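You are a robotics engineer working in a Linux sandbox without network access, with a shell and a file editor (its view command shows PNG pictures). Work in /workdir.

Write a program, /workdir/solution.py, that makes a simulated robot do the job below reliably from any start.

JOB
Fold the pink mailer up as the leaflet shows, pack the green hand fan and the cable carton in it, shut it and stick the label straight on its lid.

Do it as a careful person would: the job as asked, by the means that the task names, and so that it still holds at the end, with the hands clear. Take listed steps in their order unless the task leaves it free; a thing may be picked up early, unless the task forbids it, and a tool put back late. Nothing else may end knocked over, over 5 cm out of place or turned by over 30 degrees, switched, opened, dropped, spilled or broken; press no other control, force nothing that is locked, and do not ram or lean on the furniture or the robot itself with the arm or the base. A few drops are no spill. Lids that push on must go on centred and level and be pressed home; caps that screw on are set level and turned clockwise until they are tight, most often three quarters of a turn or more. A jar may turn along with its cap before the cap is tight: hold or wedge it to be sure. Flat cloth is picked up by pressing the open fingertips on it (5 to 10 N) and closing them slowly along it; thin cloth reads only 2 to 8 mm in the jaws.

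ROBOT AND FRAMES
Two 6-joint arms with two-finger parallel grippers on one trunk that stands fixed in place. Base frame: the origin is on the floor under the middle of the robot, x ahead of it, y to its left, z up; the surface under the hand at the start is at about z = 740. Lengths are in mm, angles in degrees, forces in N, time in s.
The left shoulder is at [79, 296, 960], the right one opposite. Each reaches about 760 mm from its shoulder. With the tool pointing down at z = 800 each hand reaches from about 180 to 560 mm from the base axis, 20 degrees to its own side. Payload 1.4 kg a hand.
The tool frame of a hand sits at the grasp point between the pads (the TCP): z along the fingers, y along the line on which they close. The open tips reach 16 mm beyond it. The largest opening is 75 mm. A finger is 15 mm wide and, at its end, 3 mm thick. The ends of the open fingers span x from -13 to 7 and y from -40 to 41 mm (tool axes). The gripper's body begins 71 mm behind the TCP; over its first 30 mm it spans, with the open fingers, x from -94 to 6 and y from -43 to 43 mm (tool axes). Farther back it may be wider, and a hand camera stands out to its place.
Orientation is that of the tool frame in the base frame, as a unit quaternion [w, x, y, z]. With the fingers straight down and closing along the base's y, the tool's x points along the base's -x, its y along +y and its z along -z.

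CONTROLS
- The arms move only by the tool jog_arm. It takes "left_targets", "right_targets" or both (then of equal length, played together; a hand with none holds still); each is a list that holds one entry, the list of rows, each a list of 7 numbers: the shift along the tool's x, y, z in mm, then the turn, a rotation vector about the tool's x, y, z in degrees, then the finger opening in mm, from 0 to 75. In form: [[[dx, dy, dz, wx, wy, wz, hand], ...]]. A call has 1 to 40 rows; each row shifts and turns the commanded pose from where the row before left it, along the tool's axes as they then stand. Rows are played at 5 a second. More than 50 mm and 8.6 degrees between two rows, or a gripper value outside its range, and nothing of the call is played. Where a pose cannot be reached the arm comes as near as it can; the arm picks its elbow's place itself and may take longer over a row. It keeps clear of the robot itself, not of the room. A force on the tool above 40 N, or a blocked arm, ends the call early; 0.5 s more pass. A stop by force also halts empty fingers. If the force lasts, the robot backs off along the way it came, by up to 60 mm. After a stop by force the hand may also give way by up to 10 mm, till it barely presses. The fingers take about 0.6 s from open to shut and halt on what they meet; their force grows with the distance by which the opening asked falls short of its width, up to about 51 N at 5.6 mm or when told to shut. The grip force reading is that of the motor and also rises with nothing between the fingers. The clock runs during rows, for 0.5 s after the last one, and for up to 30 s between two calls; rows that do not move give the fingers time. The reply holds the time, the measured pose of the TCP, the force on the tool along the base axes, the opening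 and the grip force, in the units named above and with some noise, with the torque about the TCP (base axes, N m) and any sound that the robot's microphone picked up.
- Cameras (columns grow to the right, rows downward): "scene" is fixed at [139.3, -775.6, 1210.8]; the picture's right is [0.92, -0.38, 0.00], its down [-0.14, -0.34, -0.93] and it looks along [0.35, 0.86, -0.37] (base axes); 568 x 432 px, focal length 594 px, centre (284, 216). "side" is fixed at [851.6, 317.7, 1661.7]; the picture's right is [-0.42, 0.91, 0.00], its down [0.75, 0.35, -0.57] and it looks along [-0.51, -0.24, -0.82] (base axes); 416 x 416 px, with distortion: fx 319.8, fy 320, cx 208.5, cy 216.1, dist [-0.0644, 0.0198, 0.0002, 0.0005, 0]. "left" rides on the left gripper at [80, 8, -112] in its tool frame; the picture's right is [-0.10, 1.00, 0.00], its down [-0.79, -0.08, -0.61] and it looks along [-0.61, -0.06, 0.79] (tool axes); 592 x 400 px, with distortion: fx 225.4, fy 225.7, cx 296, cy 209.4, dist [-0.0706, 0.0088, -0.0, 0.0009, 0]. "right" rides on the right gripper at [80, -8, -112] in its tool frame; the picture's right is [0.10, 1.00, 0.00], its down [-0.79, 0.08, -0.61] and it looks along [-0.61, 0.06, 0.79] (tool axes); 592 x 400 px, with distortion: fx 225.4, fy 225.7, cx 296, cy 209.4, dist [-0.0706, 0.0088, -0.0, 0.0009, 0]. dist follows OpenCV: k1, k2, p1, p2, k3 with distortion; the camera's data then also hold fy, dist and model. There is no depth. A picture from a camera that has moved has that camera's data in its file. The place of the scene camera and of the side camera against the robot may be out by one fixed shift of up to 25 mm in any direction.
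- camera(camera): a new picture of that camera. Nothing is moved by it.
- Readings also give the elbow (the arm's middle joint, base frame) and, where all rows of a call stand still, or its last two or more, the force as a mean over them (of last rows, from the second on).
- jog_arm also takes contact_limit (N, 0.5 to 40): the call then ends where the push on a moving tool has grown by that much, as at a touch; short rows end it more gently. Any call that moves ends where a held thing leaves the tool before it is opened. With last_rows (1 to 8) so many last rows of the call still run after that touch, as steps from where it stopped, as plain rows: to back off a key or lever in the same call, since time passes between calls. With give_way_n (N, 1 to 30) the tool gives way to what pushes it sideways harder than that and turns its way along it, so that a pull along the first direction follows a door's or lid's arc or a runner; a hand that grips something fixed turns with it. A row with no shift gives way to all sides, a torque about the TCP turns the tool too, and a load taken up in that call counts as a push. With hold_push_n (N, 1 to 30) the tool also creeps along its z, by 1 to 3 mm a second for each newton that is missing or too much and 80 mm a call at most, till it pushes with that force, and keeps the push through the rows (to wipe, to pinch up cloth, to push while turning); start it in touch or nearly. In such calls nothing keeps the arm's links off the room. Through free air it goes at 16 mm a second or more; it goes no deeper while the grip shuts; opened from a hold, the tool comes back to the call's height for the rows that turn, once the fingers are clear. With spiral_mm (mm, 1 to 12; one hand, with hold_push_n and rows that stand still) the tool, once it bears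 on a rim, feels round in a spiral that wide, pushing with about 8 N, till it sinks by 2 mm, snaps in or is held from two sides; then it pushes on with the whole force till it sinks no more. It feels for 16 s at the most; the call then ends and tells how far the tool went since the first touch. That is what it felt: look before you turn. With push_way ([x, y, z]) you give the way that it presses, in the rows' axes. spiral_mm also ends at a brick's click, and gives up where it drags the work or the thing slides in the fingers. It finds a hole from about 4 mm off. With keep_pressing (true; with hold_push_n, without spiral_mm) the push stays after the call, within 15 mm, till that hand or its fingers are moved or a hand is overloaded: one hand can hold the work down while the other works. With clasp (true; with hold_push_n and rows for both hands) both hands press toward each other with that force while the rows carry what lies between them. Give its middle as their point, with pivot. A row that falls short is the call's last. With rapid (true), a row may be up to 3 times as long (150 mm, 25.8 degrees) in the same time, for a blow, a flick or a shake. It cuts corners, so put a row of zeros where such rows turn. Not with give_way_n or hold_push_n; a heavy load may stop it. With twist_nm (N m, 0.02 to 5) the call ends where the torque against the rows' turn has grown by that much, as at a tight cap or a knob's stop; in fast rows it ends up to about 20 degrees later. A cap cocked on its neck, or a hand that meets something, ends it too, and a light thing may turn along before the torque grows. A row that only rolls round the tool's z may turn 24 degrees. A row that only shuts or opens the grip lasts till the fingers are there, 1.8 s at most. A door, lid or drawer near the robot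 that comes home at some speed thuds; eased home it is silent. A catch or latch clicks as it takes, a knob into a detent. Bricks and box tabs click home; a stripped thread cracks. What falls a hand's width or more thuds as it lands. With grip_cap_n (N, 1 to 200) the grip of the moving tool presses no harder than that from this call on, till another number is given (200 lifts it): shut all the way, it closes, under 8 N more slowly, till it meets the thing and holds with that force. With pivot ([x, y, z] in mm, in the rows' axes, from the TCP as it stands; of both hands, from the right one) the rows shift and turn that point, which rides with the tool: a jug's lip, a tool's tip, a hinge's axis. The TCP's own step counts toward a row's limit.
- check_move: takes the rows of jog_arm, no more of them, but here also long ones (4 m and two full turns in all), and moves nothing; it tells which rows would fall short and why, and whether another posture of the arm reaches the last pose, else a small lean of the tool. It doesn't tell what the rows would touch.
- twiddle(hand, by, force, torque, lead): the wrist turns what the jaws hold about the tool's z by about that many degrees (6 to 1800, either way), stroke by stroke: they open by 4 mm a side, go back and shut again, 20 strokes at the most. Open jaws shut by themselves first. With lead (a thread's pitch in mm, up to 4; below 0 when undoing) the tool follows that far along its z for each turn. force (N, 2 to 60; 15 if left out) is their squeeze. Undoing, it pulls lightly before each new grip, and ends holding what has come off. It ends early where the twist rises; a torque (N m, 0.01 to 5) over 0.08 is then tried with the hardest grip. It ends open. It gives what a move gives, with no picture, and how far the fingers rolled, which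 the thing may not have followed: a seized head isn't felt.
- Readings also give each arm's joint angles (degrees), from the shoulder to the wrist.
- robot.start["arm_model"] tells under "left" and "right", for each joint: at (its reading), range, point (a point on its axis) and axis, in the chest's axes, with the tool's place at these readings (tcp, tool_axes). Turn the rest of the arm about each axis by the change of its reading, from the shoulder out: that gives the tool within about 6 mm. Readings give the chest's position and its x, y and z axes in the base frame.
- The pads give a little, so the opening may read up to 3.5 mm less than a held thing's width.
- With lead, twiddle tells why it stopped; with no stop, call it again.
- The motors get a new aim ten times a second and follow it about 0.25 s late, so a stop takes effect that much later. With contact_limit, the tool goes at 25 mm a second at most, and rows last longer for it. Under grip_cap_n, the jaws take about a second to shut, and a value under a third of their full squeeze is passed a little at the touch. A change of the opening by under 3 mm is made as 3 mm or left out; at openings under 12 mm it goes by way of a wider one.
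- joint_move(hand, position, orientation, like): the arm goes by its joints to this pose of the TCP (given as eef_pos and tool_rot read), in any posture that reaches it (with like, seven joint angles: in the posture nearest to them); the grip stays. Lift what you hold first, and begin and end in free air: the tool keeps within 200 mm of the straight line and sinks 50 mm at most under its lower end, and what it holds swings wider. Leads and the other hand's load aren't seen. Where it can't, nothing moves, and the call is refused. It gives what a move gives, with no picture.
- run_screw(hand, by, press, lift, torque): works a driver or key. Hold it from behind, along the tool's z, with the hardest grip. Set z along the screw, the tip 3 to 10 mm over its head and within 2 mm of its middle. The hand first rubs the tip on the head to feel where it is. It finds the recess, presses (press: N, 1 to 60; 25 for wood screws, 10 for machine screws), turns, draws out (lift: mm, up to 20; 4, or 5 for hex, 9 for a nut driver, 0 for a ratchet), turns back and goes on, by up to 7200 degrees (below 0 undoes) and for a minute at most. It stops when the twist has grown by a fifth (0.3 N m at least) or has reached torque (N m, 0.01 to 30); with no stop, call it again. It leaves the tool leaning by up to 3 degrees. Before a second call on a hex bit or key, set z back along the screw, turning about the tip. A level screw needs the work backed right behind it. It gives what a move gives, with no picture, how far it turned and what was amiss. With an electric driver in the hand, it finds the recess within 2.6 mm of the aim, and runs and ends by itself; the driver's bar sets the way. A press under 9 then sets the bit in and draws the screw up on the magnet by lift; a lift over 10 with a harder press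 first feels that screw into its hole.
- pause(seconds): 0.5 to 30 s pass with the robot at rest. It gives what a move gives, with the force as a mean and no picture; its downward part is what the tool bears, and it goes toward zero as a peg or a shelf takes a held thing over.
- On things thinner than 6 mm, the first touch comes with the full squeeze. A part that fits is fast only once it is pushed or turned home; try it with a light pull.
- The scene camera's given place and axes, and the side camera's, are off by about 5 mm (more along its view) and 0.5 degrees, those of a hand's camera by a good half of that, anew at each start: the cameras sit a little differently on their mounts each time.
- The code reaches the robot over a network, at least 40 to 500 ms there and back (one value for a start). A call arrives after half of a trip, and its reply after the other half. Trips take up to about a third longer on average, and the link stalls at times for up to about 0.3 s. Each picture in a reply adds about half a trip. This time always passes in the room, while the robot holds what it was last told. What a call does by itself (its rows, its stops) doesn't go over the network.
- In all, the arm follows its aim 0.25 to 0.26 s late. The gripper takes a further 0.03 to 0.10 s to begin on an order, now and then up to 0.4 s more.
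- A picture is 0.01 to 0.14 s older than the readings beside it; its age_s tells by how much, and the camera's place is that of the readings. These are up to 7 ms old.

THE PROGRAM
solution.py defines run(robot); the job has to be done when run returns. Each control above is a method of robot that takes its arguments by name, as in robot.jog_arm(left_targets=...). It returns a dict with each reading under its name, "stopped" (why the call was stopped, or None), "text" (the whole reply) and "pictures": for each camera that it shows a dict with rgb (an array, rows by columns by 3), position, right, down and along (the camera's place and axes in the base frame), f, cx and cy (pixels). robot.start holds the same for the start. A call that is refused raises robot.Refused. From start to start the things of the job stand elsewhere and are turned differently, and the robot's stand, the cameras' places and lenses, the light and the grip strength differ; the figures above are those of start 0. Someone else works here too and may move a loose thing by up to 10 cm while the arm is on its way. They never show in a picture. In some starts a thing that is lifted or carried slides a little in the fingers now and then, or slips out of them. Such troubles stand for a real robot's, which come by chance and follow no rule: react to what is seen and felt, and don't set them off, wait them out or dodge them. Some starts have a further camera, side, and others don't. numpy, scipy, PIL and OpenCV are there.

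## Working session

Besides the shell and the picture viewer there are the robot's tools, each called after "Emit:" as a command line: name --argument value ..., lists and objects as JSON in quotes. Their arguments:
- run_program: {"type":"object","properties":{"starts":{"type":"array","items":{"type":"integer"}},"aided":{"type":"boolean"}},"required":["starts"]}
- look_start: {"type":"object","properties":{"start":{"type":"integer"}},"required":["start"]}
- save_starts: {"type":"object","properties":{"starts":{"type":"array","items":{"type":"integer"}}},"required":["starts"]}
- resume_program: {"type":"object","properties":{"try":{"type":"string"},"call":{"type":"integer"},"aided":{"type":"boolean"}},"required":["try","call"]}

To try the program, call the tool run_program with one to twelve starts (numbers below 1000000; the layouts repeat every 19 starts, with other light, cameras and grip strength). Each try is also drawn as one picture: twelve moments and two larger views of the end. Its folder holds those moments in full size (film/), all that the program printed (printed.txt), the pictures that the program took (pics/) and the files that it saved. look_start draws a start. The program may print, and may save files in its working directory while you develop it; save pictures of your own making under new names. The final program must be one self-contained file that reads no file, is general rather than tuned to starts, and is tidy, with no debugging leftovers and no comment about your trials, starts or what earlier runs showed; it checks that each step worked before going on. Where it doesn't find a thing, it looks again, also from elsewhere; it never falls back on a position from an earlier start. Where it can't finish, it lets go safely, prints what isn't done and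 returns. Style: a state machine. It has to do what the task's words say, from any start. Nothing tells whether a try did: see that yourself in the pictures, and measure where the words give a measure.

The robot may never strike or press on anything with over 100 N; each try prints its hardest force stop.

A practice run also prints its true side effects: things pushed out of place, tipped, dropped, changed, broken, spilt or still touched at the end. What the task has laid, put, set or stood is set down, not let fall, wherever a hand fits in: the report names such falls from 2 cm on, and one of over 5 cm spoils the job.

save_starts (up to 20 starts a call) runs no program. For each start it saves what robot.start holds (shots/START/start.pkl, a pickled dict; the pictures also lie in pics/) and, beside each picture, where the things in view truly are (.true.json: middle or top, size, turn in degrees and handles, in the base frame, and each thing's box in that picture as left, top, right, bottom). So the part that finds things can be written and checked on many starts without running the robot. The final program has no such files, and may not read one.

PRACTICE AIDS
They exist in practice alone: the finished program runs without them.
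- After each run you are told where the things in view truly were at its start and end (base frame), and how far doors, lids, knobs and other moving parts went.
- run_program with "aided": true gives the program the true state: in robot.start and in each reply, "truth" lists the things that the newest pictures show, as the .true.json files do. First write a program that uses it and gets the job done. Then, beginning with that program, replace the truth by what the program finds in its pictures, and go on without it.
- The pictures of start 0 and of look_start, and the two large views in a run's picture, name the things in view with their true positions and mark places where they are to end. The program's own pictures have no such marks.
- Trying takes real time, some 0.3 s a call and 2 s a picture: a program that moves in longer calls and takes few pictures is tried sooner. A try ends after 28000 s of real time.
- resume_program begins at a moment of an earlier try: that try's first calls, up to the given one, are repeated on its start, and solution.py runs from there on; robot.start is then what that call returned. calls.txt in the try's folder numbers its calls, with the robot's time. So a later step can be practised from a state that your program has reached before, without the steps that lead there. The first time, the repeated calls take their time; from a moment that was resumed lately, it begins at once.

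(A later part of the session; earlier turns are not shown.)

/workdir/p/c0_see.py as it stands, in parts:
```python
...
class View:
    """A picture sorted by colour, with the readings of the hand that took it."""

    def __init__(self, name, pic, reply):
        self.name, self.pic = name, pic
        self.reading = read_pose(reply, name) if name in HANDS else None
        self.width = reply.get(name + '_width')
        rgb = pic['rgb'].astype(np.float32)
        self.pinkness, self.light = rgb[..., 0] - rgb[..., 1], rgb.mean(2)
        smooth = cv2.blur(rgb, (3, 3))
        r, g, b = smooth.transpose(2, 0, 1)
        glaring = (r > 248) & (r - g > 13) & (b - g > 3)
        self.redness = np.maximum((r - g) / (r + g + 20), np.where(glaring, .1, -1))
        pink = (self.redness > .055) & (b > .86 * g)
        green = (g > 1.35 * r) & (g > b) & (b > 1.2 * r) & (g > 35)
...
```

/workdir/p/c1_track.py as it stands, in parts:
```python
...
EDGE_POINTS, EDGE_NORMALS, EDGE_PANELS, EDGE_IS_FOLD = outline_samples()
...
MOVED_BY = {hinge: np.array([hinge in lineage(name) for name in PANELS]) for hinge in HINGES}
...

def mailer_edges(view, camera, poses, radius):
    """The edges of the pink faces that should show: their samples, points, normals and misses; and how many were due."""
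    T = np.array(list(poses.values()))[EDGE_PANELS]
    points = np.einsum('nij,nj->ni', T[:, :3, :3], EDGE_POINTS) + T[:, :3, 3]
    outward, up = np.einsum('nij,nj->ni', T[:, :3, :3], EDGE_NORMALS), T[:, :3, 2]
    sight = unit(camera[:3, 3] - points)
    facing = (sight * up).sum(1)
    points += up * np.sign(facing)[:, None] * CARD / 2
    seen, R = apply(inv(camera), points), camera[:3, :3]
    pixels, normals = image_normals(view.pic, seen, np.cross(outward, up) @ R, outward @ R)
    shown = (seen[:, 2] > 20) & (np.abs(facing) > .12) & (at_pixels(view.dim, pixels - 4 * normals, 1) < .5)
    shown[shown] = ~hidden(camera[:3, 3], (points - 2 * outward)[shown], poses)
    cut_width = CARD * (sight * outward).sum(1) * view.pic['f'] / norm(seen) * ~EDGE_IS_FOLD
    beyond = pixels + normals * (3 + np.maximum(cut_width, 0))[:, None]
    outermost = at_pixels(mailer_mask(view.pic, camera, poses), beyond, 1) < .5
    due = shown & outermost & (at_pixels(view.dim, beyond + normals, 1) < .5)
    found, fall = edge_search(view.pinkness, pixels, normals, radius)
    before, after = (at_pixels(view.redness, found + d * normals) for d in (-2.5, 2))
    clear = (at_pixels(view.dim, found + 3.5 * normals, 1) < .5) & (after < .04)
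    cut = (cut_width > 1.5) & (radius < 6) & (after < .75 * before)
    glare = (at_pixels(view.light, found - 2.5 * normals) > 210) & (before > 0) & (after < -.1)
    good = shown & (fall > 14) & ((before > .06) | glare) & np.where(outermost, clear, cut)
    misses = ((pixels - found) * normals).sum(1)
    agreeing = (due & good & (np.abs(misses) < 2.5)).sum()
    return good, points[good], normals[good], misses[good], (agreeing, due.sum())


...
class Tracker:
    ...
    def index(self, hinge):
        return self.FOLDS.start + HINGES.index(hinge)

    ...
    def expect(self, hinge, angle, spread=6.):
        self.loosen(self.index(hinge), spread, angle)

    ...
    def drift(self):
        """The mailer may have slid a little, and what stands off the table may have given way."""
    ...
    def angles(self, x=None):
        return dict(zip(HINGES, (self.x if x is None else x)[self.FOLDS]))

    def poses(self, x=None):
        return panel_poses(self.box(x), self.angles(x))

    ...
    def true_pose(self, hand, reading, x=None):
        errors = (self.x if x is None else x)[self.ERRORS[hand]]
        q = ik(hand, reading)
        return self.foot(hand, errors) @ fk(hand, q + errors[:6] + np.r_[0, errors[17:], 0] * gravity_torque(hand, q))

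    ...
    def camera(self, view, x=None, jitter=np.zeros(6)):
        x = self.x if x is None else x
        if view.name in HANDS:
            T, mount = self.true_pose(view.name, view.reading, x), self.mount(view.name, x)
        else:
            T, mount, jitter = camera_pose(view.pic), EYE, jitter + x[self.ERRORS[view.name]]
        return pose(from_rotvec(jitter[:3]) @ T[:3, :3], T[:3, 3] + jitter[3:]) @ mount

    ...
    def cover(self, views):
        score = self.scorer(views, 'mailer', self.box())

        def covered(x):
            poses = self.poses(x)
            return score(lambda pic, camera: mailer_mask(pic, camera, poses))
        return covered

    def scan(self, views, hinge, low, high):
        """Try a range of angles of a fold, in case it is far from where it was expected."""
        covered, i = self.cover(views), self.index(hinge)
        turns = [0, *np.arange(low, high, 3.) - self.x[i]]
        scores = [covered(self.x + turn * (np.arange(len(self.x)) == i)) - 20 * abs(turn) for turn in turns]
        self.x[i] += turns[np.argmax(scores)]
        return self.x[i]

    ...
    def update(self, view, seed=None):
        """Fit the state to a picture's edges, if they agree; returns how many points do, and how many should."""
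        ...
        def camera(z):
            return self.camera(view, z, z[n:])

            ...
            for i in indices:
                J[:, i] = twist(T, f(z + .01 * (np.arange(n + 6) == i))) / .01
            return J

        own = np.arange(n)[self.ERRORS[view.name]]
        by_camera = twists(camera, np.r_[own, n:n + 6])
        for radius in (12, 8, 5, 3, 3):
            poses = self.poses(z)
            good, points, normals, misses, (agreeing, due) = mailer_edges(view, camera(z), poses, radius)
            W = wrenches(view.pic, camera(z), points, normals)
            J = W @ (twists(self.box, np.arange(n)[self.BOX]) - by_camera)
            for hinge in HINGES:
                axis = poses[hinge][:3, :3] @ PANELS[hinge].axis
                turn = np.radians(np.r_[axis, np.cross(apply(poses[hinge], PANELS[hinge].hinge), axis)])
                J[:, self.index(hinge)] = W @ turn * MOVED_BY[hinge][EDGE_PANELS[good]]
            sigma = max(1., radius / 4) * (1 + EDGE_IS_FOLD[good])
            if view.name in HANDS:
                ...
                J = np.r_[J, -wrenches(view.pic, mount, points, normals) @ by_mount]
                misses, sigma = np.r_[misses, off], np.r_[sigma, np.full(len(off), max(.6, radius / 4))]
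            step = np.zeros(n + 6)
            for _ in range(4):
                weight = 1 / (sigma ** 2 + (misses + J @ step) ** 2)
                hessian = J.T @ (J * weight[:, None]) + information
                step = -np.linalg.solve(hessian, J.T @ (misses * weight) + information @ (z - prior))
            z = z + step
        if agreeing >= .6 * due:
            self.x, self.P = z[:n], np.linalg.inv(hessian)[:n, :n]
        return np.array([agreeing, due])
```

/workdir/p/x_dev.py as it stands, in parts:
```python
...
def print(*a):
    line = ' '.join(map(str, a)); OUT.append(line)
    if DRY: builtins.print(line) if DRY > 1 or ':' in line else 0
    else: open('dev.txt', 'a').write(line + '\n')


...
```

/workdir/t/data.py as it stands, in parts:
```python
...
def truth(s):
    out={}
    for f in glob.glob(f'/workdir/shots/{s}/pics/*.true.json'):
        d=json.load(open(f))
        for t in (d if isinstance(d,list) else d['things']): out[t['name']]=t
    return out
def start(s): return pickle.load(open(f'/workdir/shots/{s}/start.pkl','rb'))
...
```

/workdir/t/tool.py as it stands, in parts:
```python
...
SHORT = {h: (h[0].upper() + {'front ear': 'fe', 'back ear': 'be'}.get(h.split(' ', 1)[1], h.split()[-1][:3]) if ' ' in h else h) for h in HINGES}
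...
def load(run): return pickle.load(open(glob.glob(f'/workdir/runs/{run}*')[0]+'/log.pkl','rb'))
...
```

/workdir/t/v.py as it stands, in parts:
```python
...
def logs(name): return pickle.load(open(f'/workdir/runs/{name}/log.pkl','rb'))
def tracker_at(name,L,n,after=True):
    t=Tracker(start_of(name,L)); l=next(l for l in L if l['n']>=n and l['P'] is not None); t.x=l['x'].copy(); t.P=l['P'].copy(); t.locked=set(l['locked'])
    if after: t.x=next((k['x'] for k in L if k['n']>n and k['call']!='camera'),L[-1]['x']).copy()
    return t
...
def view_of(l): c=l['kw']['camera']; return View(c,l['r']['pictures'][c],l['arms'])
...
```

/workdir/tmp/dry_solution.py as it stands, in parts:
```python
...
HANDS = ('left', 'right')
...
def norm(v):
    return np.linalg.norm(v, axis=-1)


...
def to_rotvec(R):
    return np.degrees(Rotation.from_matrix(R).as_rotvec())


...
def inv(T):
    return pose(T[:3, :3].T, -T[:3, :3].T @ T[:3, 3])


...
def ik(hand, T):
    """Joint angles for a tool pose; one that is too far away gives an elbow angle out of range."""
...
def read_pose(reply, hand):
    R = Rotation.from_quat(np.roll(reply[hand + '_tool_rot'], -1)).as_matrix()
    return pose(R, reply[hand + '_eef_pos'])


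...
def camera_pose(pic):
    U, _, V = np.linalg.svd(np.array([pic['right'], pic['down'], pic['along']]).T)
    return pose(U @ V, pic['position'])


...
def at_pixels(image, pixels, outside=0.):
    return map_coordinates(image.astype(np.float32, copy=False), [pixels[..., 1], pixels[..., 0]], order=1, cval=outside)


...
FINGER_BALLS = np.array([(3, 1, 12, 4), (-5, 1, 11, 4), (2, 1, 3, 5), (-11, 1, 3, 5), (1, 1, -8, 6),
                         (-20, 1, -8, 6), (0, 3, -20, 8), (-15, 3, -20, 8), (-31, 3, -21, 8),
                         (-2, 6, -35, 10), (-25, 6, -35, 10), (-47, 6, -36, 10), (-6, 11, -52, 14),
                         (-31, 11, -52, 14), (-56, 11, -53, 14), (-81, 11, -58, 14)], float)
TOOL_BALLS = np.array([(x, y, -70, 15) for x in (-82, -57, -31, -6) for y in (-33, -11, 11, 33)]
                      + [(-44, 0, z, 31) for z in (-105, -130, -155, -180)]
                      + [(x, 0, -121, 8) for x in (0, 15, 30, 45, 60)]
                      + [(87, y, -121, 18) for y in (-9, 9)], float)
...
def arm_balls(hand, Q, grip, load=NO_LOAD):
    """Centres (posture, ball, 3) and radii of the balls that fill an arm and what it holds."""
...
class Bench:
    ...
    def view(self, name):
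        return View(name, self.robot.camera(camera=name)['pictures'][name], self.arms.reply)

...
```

View /workdir/tmp/a.png

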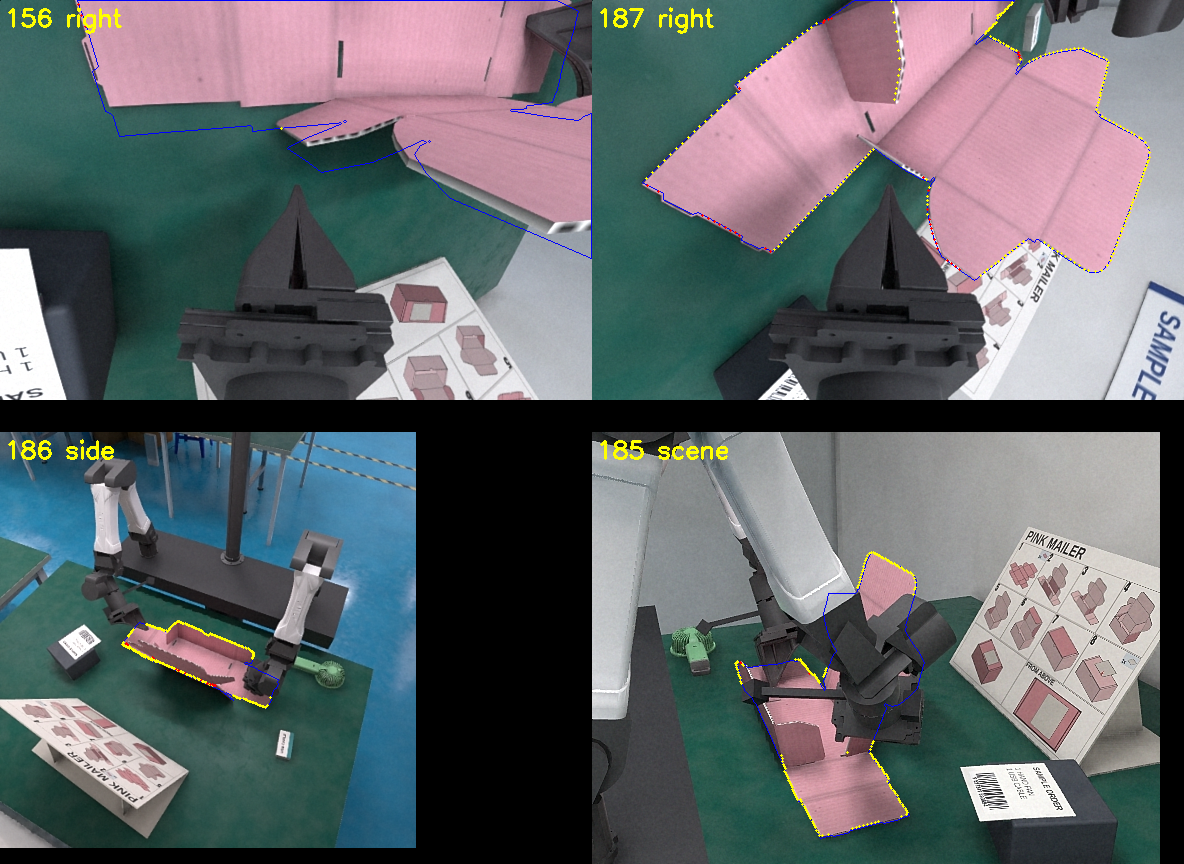

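```bash
cd /workdir/t; python3 v.py 092:0 159,182,157,162 2 1 o; cp ../tmp/a.png ../tmp/b.png; python3 v.py 092:15 299,304,302,303 2 1 o; python3 - <<'E'
from v import *
L=logs('092_start0')
for l in L:
    if l['n'] in (155,160,181,183):
        rows=np.array(l['kw']['right_targets'][0]); print(l['n'],len(rows),l['r']['time_s'],np.abs(rows[:,:3]).max(0).round(),np.abs(rows[:,3:6]).max(0).round(1),l['r']['right_joint angles'], l['r']['right_wrist_torque']); print(rows[-4:].round(1))
    if l['n'] in (156,159,182): print(l['n'],l['r']['pictures']['right']['age_s'],l['r']['pictures']['right']['position'],l['r'].get('time_s'),l['r'].keys())
    if l['n'] in (154,): print(l['n'],l['r']['text'])
E
```

```text
154 taken
155 11 282.8 [25. 19. 18.] [3.7 3.6 4.9] [12.1, 76.6, 0.0, 36.3, 83.7, 63.8, 14.3] [0.01, 0.05, -0.04]
[[-15.8  10.7   9.7   2.4   3.4  -3.3   0. ]
 [-10.1   6.8  11.    2.3   3.5  -3.4   0. ]
 [ -3.7   3.2  12.6   2.1   3.6  -3.4   0. ]
 [  0.    0.    0.    0.    0.    0.    0. ]]
156 0.05 [ 418.1 -177.   904.9] None dict_keys(['stopped', 'text', 'taken', 'truth', 'pictures'])
159 0.051 [ 418.6 -176.8  901.5] None dict_keys(['stopped', 'text', 'taken', 'truth', 'pictures'])
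160 33 291.8 [11. 11.  8.] [4.2 3.5 2.4] [47.3, 36.3, 0.0, 115.5, 2.3, 123.6, 62.3] [0.01, -0.1, -0.07]
[[ 0.9  6.7  0.1  3.7 -2.1 -2.4  0. ]
 [ 0.  10.9  3.7  1.3 -0.8 -2.2  0. ]
 [-1.8  8.9  4.4  1.3 -0.7 -2.2  0. ]
 [-3.6  8.   5.6  1.4 -0.5 -2.2  0. ]]
181 7 316.0 [37. 12. 27.] [1.8 4.6 2.5] [11.9, 72.8, 0.0, 42.4, 79.4, 64.1, 14.4] [-0.04, 0.01, 0.01]
[[  0.    0.    0.    0.    0.    0.    0. ]
 [-14.3  10.6  25.    0.    0.2   0.5   0. ]
 [-12.   10.3  26.5   0.    0.2   0.5   0. ]
 [  0.    0.    0.    0.    0.    0.    0. ]]
182 0.032 [ 415.2 -179.3  908.6] None dict_keys(['stopped', 'text', 'taken', 'truth', 'pictures'])
183 35 324.0 [6. 8. 8.] [4.1 3.5 2.3] [47.3, 36.5, 0.0, 114.3, 5.2, 124.0, 62.8] [0.08, 0.01, 0.01]
[[ 0.4  5.6  2.5  0.6 -0.4 -1.1  0. ]
 [ 0.3  5.7  2.5  0.6 -0.4 -1.1  0. ]
 [-1.   8.4  5.3  1.3 -0.7 -2.1  0. ]
 [-2.5  7.4  6.7  1.4 -0.5 -2.1  0. ]]
```

View /workdir/tmp/b.png

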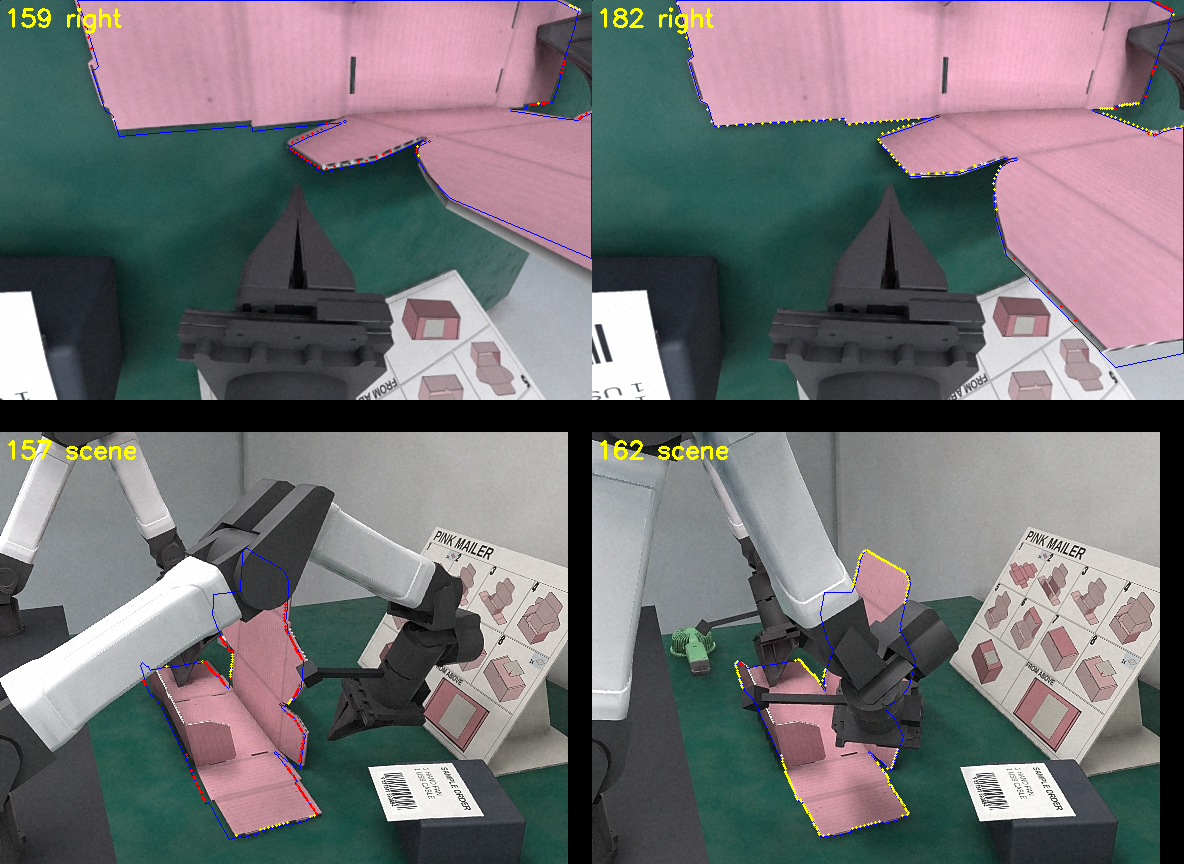

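View /workdir/tmp/a.png

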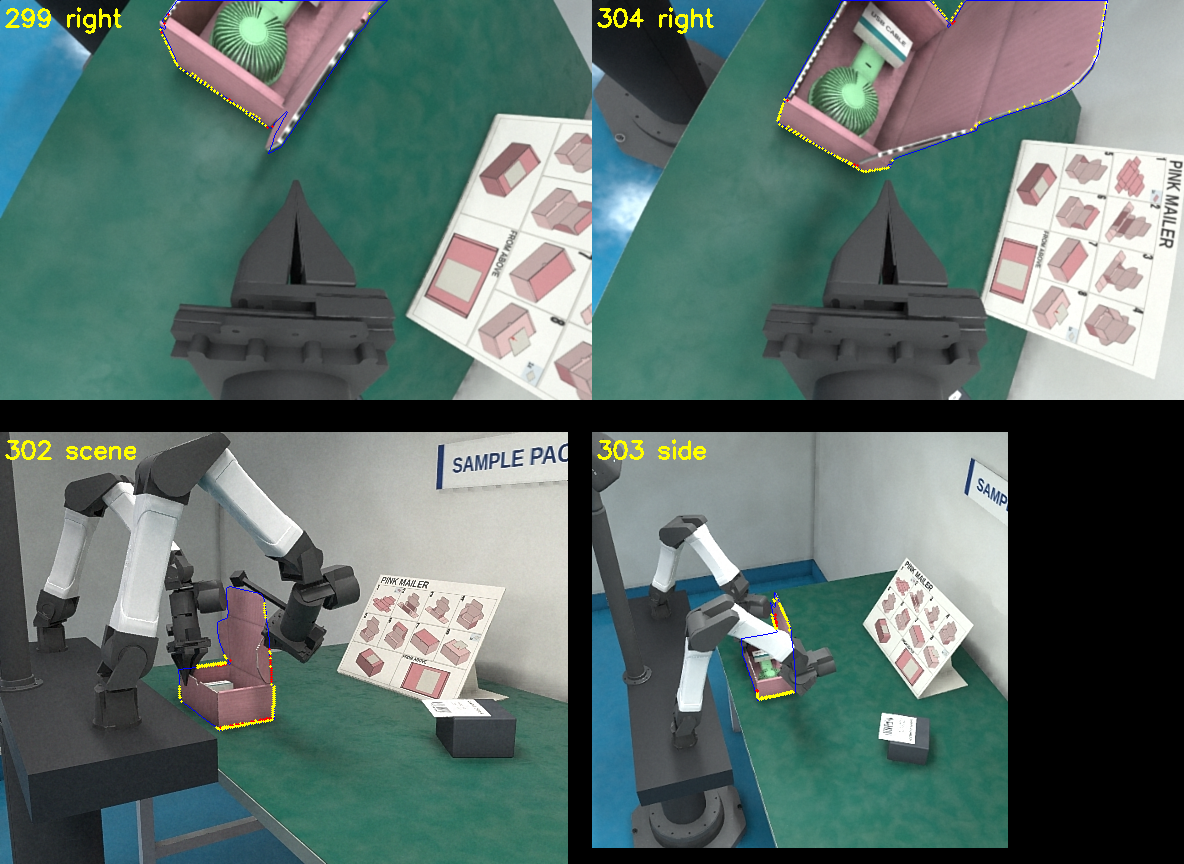

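```bash
cd /workdir/t; cat data.py | head -40; python3 - <<'E'
from v import *
for st in (0,3,15,12):
    name=f'092_start{st}'; L=logs(name); s0=start(st)
    M={h:inv(read_pose(s0,h))@camera_pose(s0['pictures'][h]) for h in HANDS}
    D=[]
    for l in L:
        if l['call']=='camera' and l['kw']['camera'] in HANDS:
            h=l['kw']['camera']; p=l['r']['pictures'][h]; d=inv(read_pose(l['arms'],h))@camera_pose(p)@inv(M[h])
            D.append((l['n'],norm(d[:3,3]),norm(to_rotvec(d[:3,:3]))))
    D=np.array(D); print(st,np.percentile(D[:,1],[10,50,90,100]).round(2).tolist(),np.percentile(D[:,2],[10,50,90,100]).round(2).tolist(),[tuple(d.round(1)) for d in D if d[1]>1.5 or d[2]>.7])
print({k:v for k,v in p.items() if k!='rgb'}); print(l['arms']['left_tool_rot'])
E
```

```text
from tool import *
CHAIN=[('030',0,20),('038',21,44),('045',45,71),('048',72,106),('064',107,120),('067',121,146),('076',147,203),('077',204,225),('079',226,275),('083',276,334),('090',335,400)]
def chain_logs():
    out=[]
    for r,a,b in CHAIN:
        for l in load(r):
            if a<=l['n']<=b: l['run']=r; out.append(l)
    return out
def hand_pics(L):
    return [l for l in L if l['call']=='camera' and l['kw']['camera'] in HANDS]
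if __name__=='__main__':
    L=chain_logs(); H=hand_pics(L); print(len(H)); ims=[]
    for l in H:
        if l['n']<335 and l['P'] is not None:
            im=l['r']['pictures'][l['kw']['camera']]['rgb'][...,::-1].copy(); cv2.putText(im,str(l['n'])+l['kw']['camera'][0],(4,30),0,1.1,(0,255,255),3); ims.append(cv2.resize(im,None,fx=.33,fy=.33,interpolation=cv2.INTER_AREA))
    print(len(ims)); sheet(ims[:88],8)
import json
def truth(s):
    out={}
    for f in glob.glob(f'/workdir/shots/{s}/pics/*.true.json'):
        d=json.load(open(f))
        for t in (d if isinstance(d,list) else d['things']): out[t['name']]=t
    return out
def start(s): return pickle.load(open(f'/workdir/shots/{s}/start.pkl','rb'))
def over(v,t,text='',sc=1):
    im=v.pic['rgb'][...,::-1].copy(); C=t.camera(v); good,P,N,m,_=mailer_edges(v,C,t.poses(),3)
    cs,_=cv2.findContours(mailer_mask(v.pic,C,t.poses()),cv2.RETR_LIST,cv2.CHAIN_APPROX_NONE); cv2.drawContours(im,cs,-1,(255,0,0),1)
    for p,e in zip(project(v.pic,apply(inv(C),P)),m): cv2.circle(im,tuple(np.int32(p)),1,(0,255,255) if abs(e)<1.5 else (0,0,255),-1)
    cv2.putText(im,str(text),(4,26),0,.8,(0,255,255),2); return cv2.resize(im,None,fx=sc,fy=sc,interpolation=cv2.INTER_AREA)
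def masks(v):
    m=np.zeros_like(v.pic['rgb'])
    for mask,c in ((v.table,(0,70,0)),(v.fan,(0,255,0)),(v.teal,(255,255,0)),(v.white,(255,255,255)),(v.pink,(200,100,255))): m[mask]=c
    return m
0 [0.14, 0.44, 0.94, 6.04] [0.05, 0.1, 0.15, 0.46] [(np.float64(53.0), np.float64(1.6), np.float64(0.3)), (np.float64(156.0), np.float64(3.1), np.float64(0.5)), (np.float64(159.0), np.float64(6.0), np.float64(0.1))]
3 [0.28, 0.59, 1.19, 2.12] [0.05, 0.14, 0.21, 0.48] [(np.float64(159.0), np.float64(1.5), np.float64(0.4)), (np.float64(185.0), np.float64(2.1), np.float64(0.5))]
15 [0.29, 0.62, 1.22, 2.37] [0.07, 0.12, 0.21, 0.38] [(np.float64(134.0), np.float64(1.6), np.float64(0.2)), (np.float64(137.0), np.float64(1.5), np.float64(0.2)), (np.float64(145.0), np.float64(1.7), np.float64(0.2)), (np.float64(177.0), np.float64(2.4), np.float64(0.1)), (np.float64(304.0), np.float64(1.6), np.float64(0.2)), (np.float64(308.0), np.float64(1.5), np.float64(0.2)), (np.float64(323.0), np.float64(1.6), np.float64(0.1))]
12 [0.25, 0.55, 1.23, 4.39] [0.07, 0.14, 0.25, 0.64] [(np.float64(47.0), np.float64(1.7), np.float64(0.1)), (np.float64(48.0), np.float64(1.7), np.float64(0.1)), (np.float64(54.0), np.float64(4.4), np.float64(0.6)), (np.float64(66.0), np.float64(2.3), np.float64(0.4)), (np.float64(77.0), np.float64(2.0), np.float64(0.1)), (np.float64(222.0), np.float64(1.8), np.float64(0.3)), (np.float64(272.0), np.float64(1.6), np.float64(0.3))]
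{'position': array([225.4, 379.4, 968.5]), 'right': array([-0. ,  1. , -0.3]), 'down': array([0.7, 0.2, 0.7]), 'along': array([ 0.7, -0.2, -0.7]), 'f': 225.4, 'cx': 296.0, 'cy': 209.4, 'fy': 225.7, 'dist': array([-0.1,  0. , -0. ,  0. ,  0. ]), 'model': 'radial', 'age_s': 0.037}
[0.041, -0.07, 0.986, -0.149]
```

```bash
cd /workdir; cat t/tool.py | head -20; ls runs | tail -22; python3 - <<'E'
import re
p='p/c0_see.py'; s=open(p).read()
s=s.replace('''    """A picture sorted by colour, with the readings of the hand that took it."""

    def __init__(self, name, pic, reply):
        self.name, self.pic = name, pic
        self.reading = read_pose(reply, name) if name in HANDS else None
        self.width''','''    """A picture sorted by colour, with the opening of the hand that took it."""

    def __init__(self, name, pic, reply):
        self.name, self.pic = name, pic
        self.width''')
open(p,'w').write(s)
p='p/c1_track.py'; s=open(p).read()
s=s.replace('''            T, mount = self.true_pose(view.name, view.reading, x), self.mount(view.name, x)
''','''            reading = camera_pose(view.pic) @ inv(self.mounts[view.name])
            T, mount = self.true_pose(view.name, reading, x), self.mount(view.name, x)
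''')
open(p,'w').write(s)
E
grep -n "reading" t/*.py | grep -v "arms.reading" | head
```

```text
import glob,pickle,sys,os
for _f in sorted(glob.glob('/workdir/p/[a-w]*_*.py')): exec(compile(open(_f).read(),_f,'exec'))
from scipy.spatial import cKDTree, ConvexHull
np.set_printoptions(suppress=True, precision=1, linewidth=200)
SHORT = {h: (h[0].upper() + {'front ear': 'fe', 'back ear': 'be'}.get(h.split(' ', 1)[1], h.split()[-1][:3]) if ' ' in h else h) for h in HINGES}
LONG = {v: k for k, v in SHORT.items()}
def A(base=FLAT,**kw):
    a=dict(base)
    for k,v in kw.items():
        for n in HINGES:
            if SHORT[n]==k or SHORT[n][1:]==k and ' ' in n: a[n]=v
    return a
def hullpts(V,step):
    V=np.array(V,float); h=ConvexHull(V); out=[]
    for s in h.simplices:
        a,b,c=V[s]; n=int(np.ceil(max(norm(b-a),norm(c-a),norm(c-b))/step))
        out+=[a+(b-a)*i/n+(c-a)*j/n for i in range(n+1) for j in range(n+1-i)]
    out=np.array(out); _,k=np.unique(np.round(out/step*1.2),axis=0,return_index=True); return np.r_[V,out[k]]
def boxv(x,y,z): return [(a,b,c) for a in x for b in y for c in z]
def cyl(p,q,r,n=12):
085_start2
086_start2
087_start2
088_start2
089_start2
090_start2
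091_start0
091_start10
091_start15
091_start2
091_start3
091_start6
092_start0
092_start12
092_start15
092_start3
092_start6
092_start7
093_start6
094_start6
095_start6
096_start6
```

```bash
cd /workdir; python3 - <<'E'
p='p/c1_track.py'; s=open(p).read()
s=s.replace('''    """The edges of the pink faces that should show: their samples, points, normals and misses; and how many were due."""''','''    """The samples on the pink faces' edges that are found in a picture; their points, normals and misses."""''')
s=s.replace('''    agreeing = (due & good & (np.abs(misses) < 2.5)).sum()
    return good, points[good], normals[good], misses[good], (agreeing, due.sum())''','''    close = good & (np.abs(misses) < 2.5)
    inner = shown & ~outermost & (cut_width > 1.5) & (at_pixels(view.dim, beyond + normals, 1) < .5)
    return Edges(good, points[good], normals[good], misses[good], due, inner, close)''')
s=s.replace('''def mailer_edges(''','''class Edges(NamedTuple):
    """Which outline samples are found in a picture, with their points, normals and misses; which are due
    against the background, which against the mailer itself, and which are found close by."""
    good: np.ndarray
    points: np.ndarray
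    normals: np.ndarray
    misses: np.ndarray
    due: np.ndarray
    inner: np.ndarray
    close: np.ndarray


def mailer_edges(''')
s=s.replace('''    """The samples on the pink faces' edges that are found in a picture; their points, normals and misses."""
''','')
s=s.replace("good, points, normals, misses, (agreeing, due) = mailer_edges(","good, points, normals, misses, due, _, close = mailer_edges(")
s=s.replace('''        if agreeing >= .6 * due:
            self.x, self.P = z[:n], np.linalg.inv(hessian)[:n, :n]
        return np.array([agreeing, due])''','''        if close[due].sum() >= .6 * due.sum():
            self.x, self.P = z[:n], np.linalg.inv(hessian)[:n, :n]
        return np.array([close[due].sum(), due.sum()])''')
open(p,'w').write(s)
s=open('t/data.py').read().replace("good,P,N,m,_=mailer_edges","good,P,N,m,*_=mailer_edges"); open('t/data.py','w').write(s)
E
cat > t/o25.py <<'E'
"score curves of the hinge scans in logged checks -> tmp/curves_*.pkl"
from v import *
import time
for name in sys.argv[1:]:
    L=logs(name); out=[]
    for i,l in enumerate(L):
        if 'expected' not in l: continue
        cams=[]
        for m in L[i+1:]:
            if m['call']!='camera' or m['kw']['camera'] in [c['kw']['camera'] for c in cams]: break
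            cams.append(m)
        if not cams: continue
        t=tracker_at(name,L,cams[0]['n'],False); before=t.angles(); views=[view_of(c) for c in cams]; truth=cams[-1]['ang']; seen=set().union(*[c['seen'] for c in cams])
        for h,a in l['expected'].items(): t.expect(h,a)
        t.drift()
        for v in views: t.update(v)
        cov=t.cover(views)
        for h,a in l['expected'].items():
            k=t.index(h); A_=np.arange(min(before[h],a,truth[h])-21,max(before[h],a,truth[h])+22,2.); rows=[]
            for ang in A_:
                x=t.x.copy(); x[k]=ang; poses=t.poses(x); r=[cov(x)]
                for v in views:
                    e=mailer_edges(v,t.camera(v),poses,3); mv=MOVED_BY[h][EDGE_PANELS]
                    r+=[(e.due&mv&e.close).sum(),(e.due&mv).sum(),(e.inner&mv&e.close).sum(),(e.inner&mv).sum()]
                rows.append(r)
            out.append(dict(name=name,n=cams[-1]['n'],h=h,exp=a,before=before[h],true=truth[h],seen=h in seen,fit=t.x[k],A=A_,rows=np.array(rows),views=[v.name for v in views]))
    pickle.dump(out,open(f'/workdir/tmp/curves_{name}.pkl','wb'))
E
cd t; (time python3 o25.py 092_start0 092_start15 092_start3) 2>&1 | tail -5 & python3 o25.py 092_start12 092_start6 092_start7 2>&1 | tail -3; wait
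```

```text
real	2m44.873s
user	2m43.509s
sys	0m0.514s
```

```bash
cd /workdir/t; cat > o26.py <<'E'
from tool import *
C=[c for f in sorted(glob.glob('/workdir/tmp/curves_*.pkl')) for c in pickle.load(open(f,'rb'))]
def score(c,ws,wd,wi,pd,pi):
    r=c['rows']; e=r[:,1:].reshape(len(r),-1,4).sum(1)
    return ws*r[:,0]+wd*(e[:,0]-pd*e[:,1])+wi*(e[:,2]-pi*e[:,3])
print(len(C),sum(c['seen'] for c in C))
for par in [(1,0,0,0,0),(0,20,20,.5,.3),(1,20,20,.5,.3),(1,40,40,.5,.3),(1,40,60,.4,.2),(1,80,80,.4,.2),(1,40,60,.3,.3),(.5,40,60,.3,.1)]:
    for prior in (0,5,10,20):
        E=[]
        for c in C:
            if c['seen']:
                for off in (0,):
                    s=score(c,*par)-prior*np.abs(c['A']-c['fit']); E.append((c['A'][s.argmax()]-c['true'],c))
        bad=[(e,c) for e,c in E if abs(e)>6]
        print(par,prior,len(bad),*[f"{c['name'][9:]}:{SHORT[c['h']]}{c['true']:.0f}{e:+.0f}" for e,c in bad][:11])
E
python3 o26.py
```

```text
184 153
(1, 0, 0, 0, 0) 0 40 0:Rbe-15-9 0:Lfe-11+7 0:Rbe84-20 0:Rtop7+8 0:Rinn14-8 0:Rtop42+51 0:Rinn62+24 0:Rtop41+44 0:Rinn62+18 12:Rbe79-18 12:Lfe79-27
(1, 0, 0, 0, 0) 5 25 0:Rbe60+21 0:Rtop7+8 0:Rinn14-8 0:Rtop42+49 0:Rinn62+22 0:Rtop41+44 0:Rinn62+16 15:Rwin47+49 3:Rtop35+46 3:Rinn67+9 6:Lwin24+9
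(1, 0, 0, 0, 0) 10 25 0:Rbe60+21 0:Rtop7+8 0:Rinn14-8 0:Rtop42+49 0:Rinn62+22 0:Rtop41+44 0:Rinn62+16 15:Rwin47+49 3:Rtop35+46 3:Rinn67+9 6:Lwin24+7
(1, 0, 0, 0, 0) 20 24 0:Rbe60+21 0:Rtop7+8 0:Rinn14-8 0:Rtop42+45 0:Rinn62+20 0:Rtop41+40 0:Rinn62+12 15:Rwin47+49 3:Rtop35+46 3:Rinn67+9 6:Lwin24+7
(0, 20, 20, 0.5, 0.3) 0 31 0:Rbe-15-9 0:Lfe-11+7 0:Rtop7+8 0:Rinn14-8 0:Rtop42+45 0:Rinn62+18 0:Rtop41+22 0:Rinn62-8 12:tuck39+11 15:front86+18 15:Rfe-9+13
(0, 20, 20, 0.5, 0.3) 5 33 0:Rbe-15-9 0:Lfe-11+7 0:Rbe60+19 0:Rtop7+8 0:Rinn14-8 0:Rtop42-17 0:Rinn62-46 0:Rtop41+14 0:Rinn62-16 12:tuck39+11 15:Rfe-9+13
(0, 20, 20, 0.5, 0.3) 10 34 0:Rbe-15-9 0:Rbe-14+81 0:Rbe60+21 0:Rtop7+8 0:Rinn14-8 0:Rtop42-17 0:Rinn62-46 0:Rtop41-20 0:Rinn62-54 12:tuck39+11 15:Rwin47+49
(0, 20, 20, 0.5, 0.3) 20 31 0:Rbe-15-7 0:Rbe-14+81 0:Rbe60+21 0:Rtop7+8 0:Rinn14-8 0:Rtop42-29 0:Rinn62-58 0:Rtop41-22 0:Rinn62-54 15:Rwin47+49 3:Rbe-14+80
(1, 20, 20, 0.5, 0.3) 0 31 0:Rbe-15-9 0:Lfe-11+7 0:Rtop7+8 0:Rinn14-8 0:Rtop42+47 0:Rinn62+24 0:Rtop41+44 0:Rinn62+16 15:Rfe78-78 3:front85+22 3:Rtop35+46
(1, 20, 20, 0.5, 0.3) 5 31 0:Rbe-15-9 0:Lfe-11+7 0:Rtop7+8 0:Rinn14-8 0:Rtop42+47 0:Rinn62+22 0:Rtop41+44 0:Rinn62+16 15:Rwin47+49 3:front85+22 3:Rtop35+46
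(1, 20, 20, 0.5, 0.3) 10 32 0:Rbe-15-9 0:Lfe-11+7 0:Rbe60+21 0:Rtop7+8 0:Rinn14-8 0:Rtop42+47 0:Rinn62+22 0:Rtop41+44 0:Rinn62+16 15:Rwin47+49 3:front85+22
(1, 20, 20, 0.5, 0.3) 20 27 0:Rbe-15-7 0:Rbe60+21 0:Rtop7+8 0:Rinn14-8 0:Rtop42+45 0:Rinn62+20 0:Rtop41+40 0:Rinn62+10 15:Rwin47+49 3:Rtop35+46 3:Rinn67+9
(1, 40, 40, 0.5, 0.3) 0 32 0:Rbe-15-9 0:Lfe-11+7 0:Rtop7+8 0:Rinn14-8 0:Rtop42+47 0:Rinn62+24 0:Rtop41+44 0:Rinn62+16 15:Rfe-9+13 15:Rfe78-78 3:front85+22
(1, 40, 40, 0.5, 0.3) 5 33 0:Rbe-15-9 0:Lfe-11+7 0:Rtop7+8 0:Rinn14-8 0:Rtop42+47 0:Rinn62+22 0:Rtop41+44 0:Rinn62+16 15:Rfe-9+13 15:Rwin47+49 3:front85+22
(1, 40, 40, 0.5, 0.3) 10 31 0:Rbe-15-9 0:Lfe-11+7 0:Rbe60+19 0:Rtop7+8 0:Rinn14-8 0:Rtop42+45 0:Rinn62+22 0:Rtop41+44 0:Rinn62+16 15:Rwin47+49 3:front85+22
(1, 40, 40, 0.5, 0.3) 20 30 0:Rbe-15-9 0:Rbe60+21 0:Rtop7+8 0:Rinn14-8 0:Rtop42+45 0:Rinn62+20 0:Rtop41+36 0:Rinn62+8 15:Rwin47+49 3:front85+22 3:Rtop35+46
(1, 40, 60, 0.4, 0.2) 0 31 0:Rbe-15-9 0:Lfe-11+7 0:Rtop7+8 0:Rinn14-8 0:Rtop42+47 0:Rinn62+22 0:Rtop41+44 0:Rinn62+16 15:Rfe-9+13 3:front85+22 3:Rtop35+46
(1, 40, 60, 0.4, 0.2) 5 31 0:Rbe-15-9 0:Lfe-11+7 0:Rtop7+8 0:Rinn14-8 0:Rtop42+47 0:Rinn62+22 0:Rtop41+44 0:Rinn62+10 15:Rfe-9+13 15:Rwin47+49 3:front85+22
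(1, 40, 60, 0.4, 0.2) 10 31 0:Rbe-15-9 0:Lfe-11+7 0:Rbe60+15 0:Rtop7+8 0:Rinn14-8 0:Rtop42+45 0:Rinn62+22 0:Rtop41+44 0:Rinn62+10 15:Rwin47+49 3:front85+22
(1, 40, 60, 0.4, 0.2) 20 31 0:Rbe-15-9 0:Lfe-11+7 0:Rbe60+21 0:Rtop7+8 0:Rinn14-8 0:Rtop42+45 0:Rinn62+20 0:Rtop41+36 0:Rinn62+8 15:Rwin47+49 3:front85+22
(1, 80, 80, 0.4, 0.2) 0 31 0:Rbe-15-9 0:Lfe-11+7 0:Rtop7+8 0:Rinn14-8 0:Rtop42+45 0:Rinn62+22 0:Rtop41+32 12:tuck39+11 15:Rfe-9+13 15:Rfe78-78 3:front85+22
(1, 80, 80, 0.4, 0.2) 5 32 0:Rbe-15-9 0:Lfe-11+7 0:Rbe60+15 0:Rtop7+8 0:Rinn14-8 0:Rtop42+45 0:Rinn62+22 0:Rtop41+32 12:tuck39+11 15:Rfe-9+13 15:Rwin47+49
(1, 80, 80, 0.4, 0.2) 10 32 0:Rbe-15-9 0:Lfe-11+7 0:Rbe60+15 0:Rtop7+8 0:Rinn14-8 0:Rtop42+45 0:Rinn62+22 0:Rtop41+32 12:tuck39+11 15:Rfe-9+13 15:Rwin47+49
(1, 80, 80, 0.4, 0.2) 20 31 0:Rbe-15-9 0:Lfe-11+7 0:Rbe60+21 0:Rtop7+8 0:Rinn14-8 0:Rtop42+45 0:Rinn62+20 0:Rtop41+32 12:tuck39+11 15:Rwin47+49 3:front85+22
(1, 40, 60, 0.3, 0.3) 0 32 0:Rbe-15-9 0:Lfe-11+7 0:Rtop7+8 0:Rinn14-8 0:Rtop42+47 0:Rinn62+22 0:Rtop41+44 0:Rinn62+10 12:tuck39+11 15:Rfe-9+13 3:front85+22
(1, 40, 60, 0.3, 0.3) 5 31 0:Rbe-15-9 0:Lfe-11+7 0:Rtop7+8 0:Rinn14-8 0:Rtop42+47 0:Rinn62+22 0:Rtop41+44 0:Rinn62+8 12:tuck39+11 15:Rfe-9+13 3:front85+22
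(1, 40, 60, 0.3, 0.3) 10 31 0:Rbe-15-9 0:Lfe-11+7 0:Rbe60+15 0:Rtop7+8 0:Rinn14-8 0:Rtop42+45 0:Rinn62+22 0:Rtop41+44 0:Rinn62+8 15:Rwin47+49 3:front85+22
(1, 40, 60, 0.3, 0.3) 20 29 0:Rbe-15-9 0:Lfe-11+7 0:Rbe60+19 0:Rtop7+8 0:Rinn14-8 0:Rtop42+45 0:Rinn62+20 0:Rtop41+32 15:Rwin47+49 3:front85+22 3:Rtop35+46
(0.5, 40, 60, 0.3, 0.1) 0 31 0:Rbe-15-9 0:Lfe-11+7 0:Rbe60+15 0:Rtop7+8 0:Rinn14-8 0:Rtop42+45 0:Rinn62+22 0:Rtop41+32 12:tuck39+11 15:Rfe-9+13 3:front85+22
(0.5, 40, 60, 0.3, 0.1) 5 32 0:Rbe-15-9 0:Lfe-11+7 0:Rbe60+15 0:Rtop7+8 0:Rinn14-8 0:Rtop42+45 0:Rinn62+22 0:Rtop41+32 12:tuck39+11 15:Rfe-9+13 15:Rwin47+49
(0.5, 40, 60, 0.3, 0.1) 10 32 0:Rbe-15-9 0:Lfe-11+7 0:Rbe60+15 0:Rtop7+8 0:Rinn14-8 0:Rtop42+45 0:Rinn62+20 0:Rtop41+32 12:tuck39+11 15:Rwin47+49 3:front85+22
(0.5, 40, 60, 0.3, 0.1) 20 31 0:Rbe-15-9 0:Lfe-11+7 0:Rbe60+21 0:Rtop7+8 0:Rinn14-8 0:Rtop42+45 0:Rinn62+18 0:Rtop41+32 12:tuck39+11 15:Rwin47+49 3:front85+22
```

```bash
cd /workdir; python3 - <<'E'
p='p/c1_track.py'; s=open(p).read()
a=s.index('class Edges('); b=s.index('def mailer_edges(')
s=s[:a]+s[b:]
s=s.replace('''def mailer_edges(view, camera, poses, radius):
''','''def mailer_edges(view, camera, poses, radius):
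    """The edges of the pink faces that are found: their samples, points, normals and misses; how many agree and were due."""
''')
s=s.replace('''    close = good & (np.abs(misses) < 2.5)
    inner = shown & ~outermost & (cut_width > 1.5) & (at_pixels(view.dim, beyond + normals, 1) < .5)
    return Edges(good, points[good], normals[good], misses[good], due, inner, close)''','''    agreeing = (due & good & (np.abs(misses) < 2.5)).sum()
    return good, points[good], normals[good], misses[good], (agreeing, due.sum())''')
s=s.replace("good, points, normals, misses, due, _, close = mailer_edges(","good, points, normals, misses, (agreeing, due) = mailer_edges(")
s=s.replace('''        if close[due].sum() >= .6 * due.sum():''','''        if agreeing >= .6 * due:''').replace("return np.array([close[due].sum(), due.sum()])","return np.array([agreeing, due])")
open(p,'w').write(s)
E
cd t; python3 - <<'E'
from v import *
for name,ns in (('092_start12',(346,347,360,382,402)),('092_start15',range(386,394))):
  L=logs(name)
  for l in L:
    if l['n'] in ns and l['call']=='jog_arm':
        r=l['r']; B={h:arm_balls(h,ik(h,read_pose(r,h)),r[h+'_width']) for h in HANDS}
        d=norm(B['left'][0][0][:,None]-B['right'][0][0])-B['left'][1][:,None]-B['right'][1]; i,j=np.unravel_index(d.argmin(),d.shape)
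        print(l['n'],l['stack'][-4:],round(d.min()),i,j,B['left'][0][0][i],B['left'][1][i],B['right'][0][0][j],B['right'][1][j],r['stopped'],r['left_elbow'],r['right_elbow'])
print(len(FINGER_BALLS)*2,len(TOOL_BALLS))
E
python3 v.py 092:12 339,340,341,342,343,348,349,350,351 3 .7 r
```

```text
346 ['stick_label', 'do', 'follow', 'play'] 36 57 40 [349.2 141.6 937.5] 18.0 [286.7 152.2 910.9] 15.0 None [251.9, 216.0, 1144.1] [126.0, -56.1, 1084.0]
347 ['state', 'stick_label', 'follow', 'play'] 49 57 40 [348.7 141.7 937.6] 18.0 [271.4 151.6 912.6] 15.0 None [251.9, 216.0, 1144.1] [118.9, -54.0, 1083.0]
360 ['state', 'stick_label', 'travel', 'play'] 38 57 32 [292.8 308.5 974.1] 18.0 [272.2 242.3 990.4] 15.0 None [191.1, 307.9, 1200.0] [113.2, -51.0, 1082.0]
382 ['state', 'stick_label', 'follow', 'play'] 29 57 40 [317.8 195.5 937.9] 18.0 [261.3 201.2 911.8] 15.0 None [225.9, 253.1, 1175.8] [111.0, -39.0, 1054.9]
402 ['stick_label', 'goto', 'travel', 'play'] 39 57 32 [270.9 310.1 970.9] 18.0 [250.2 265.6 918.3] 15.0 None [173.1, 309.9, 1207.0] [104.9, -37.0, 1054.0]
392 ['state', 'stick_label', 'follow', 'play'] 70 57 65 [285.  255.8 991.9] 18.0 [205.1 167.2 966.5] 34.0 None [184.1, 292.0, 1203.0] [117.0, -117.0, 1159.9]
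393 ['stick_label', 'goto', 'travel', 'play'] 53 58 36 [346.2 110.3 968.4] 18.0 [283.2 111.6 910.3] 15.0 None [251.0, 196.0, 1134.9] [117.0, -117.0, 1159.9]
32 27
```

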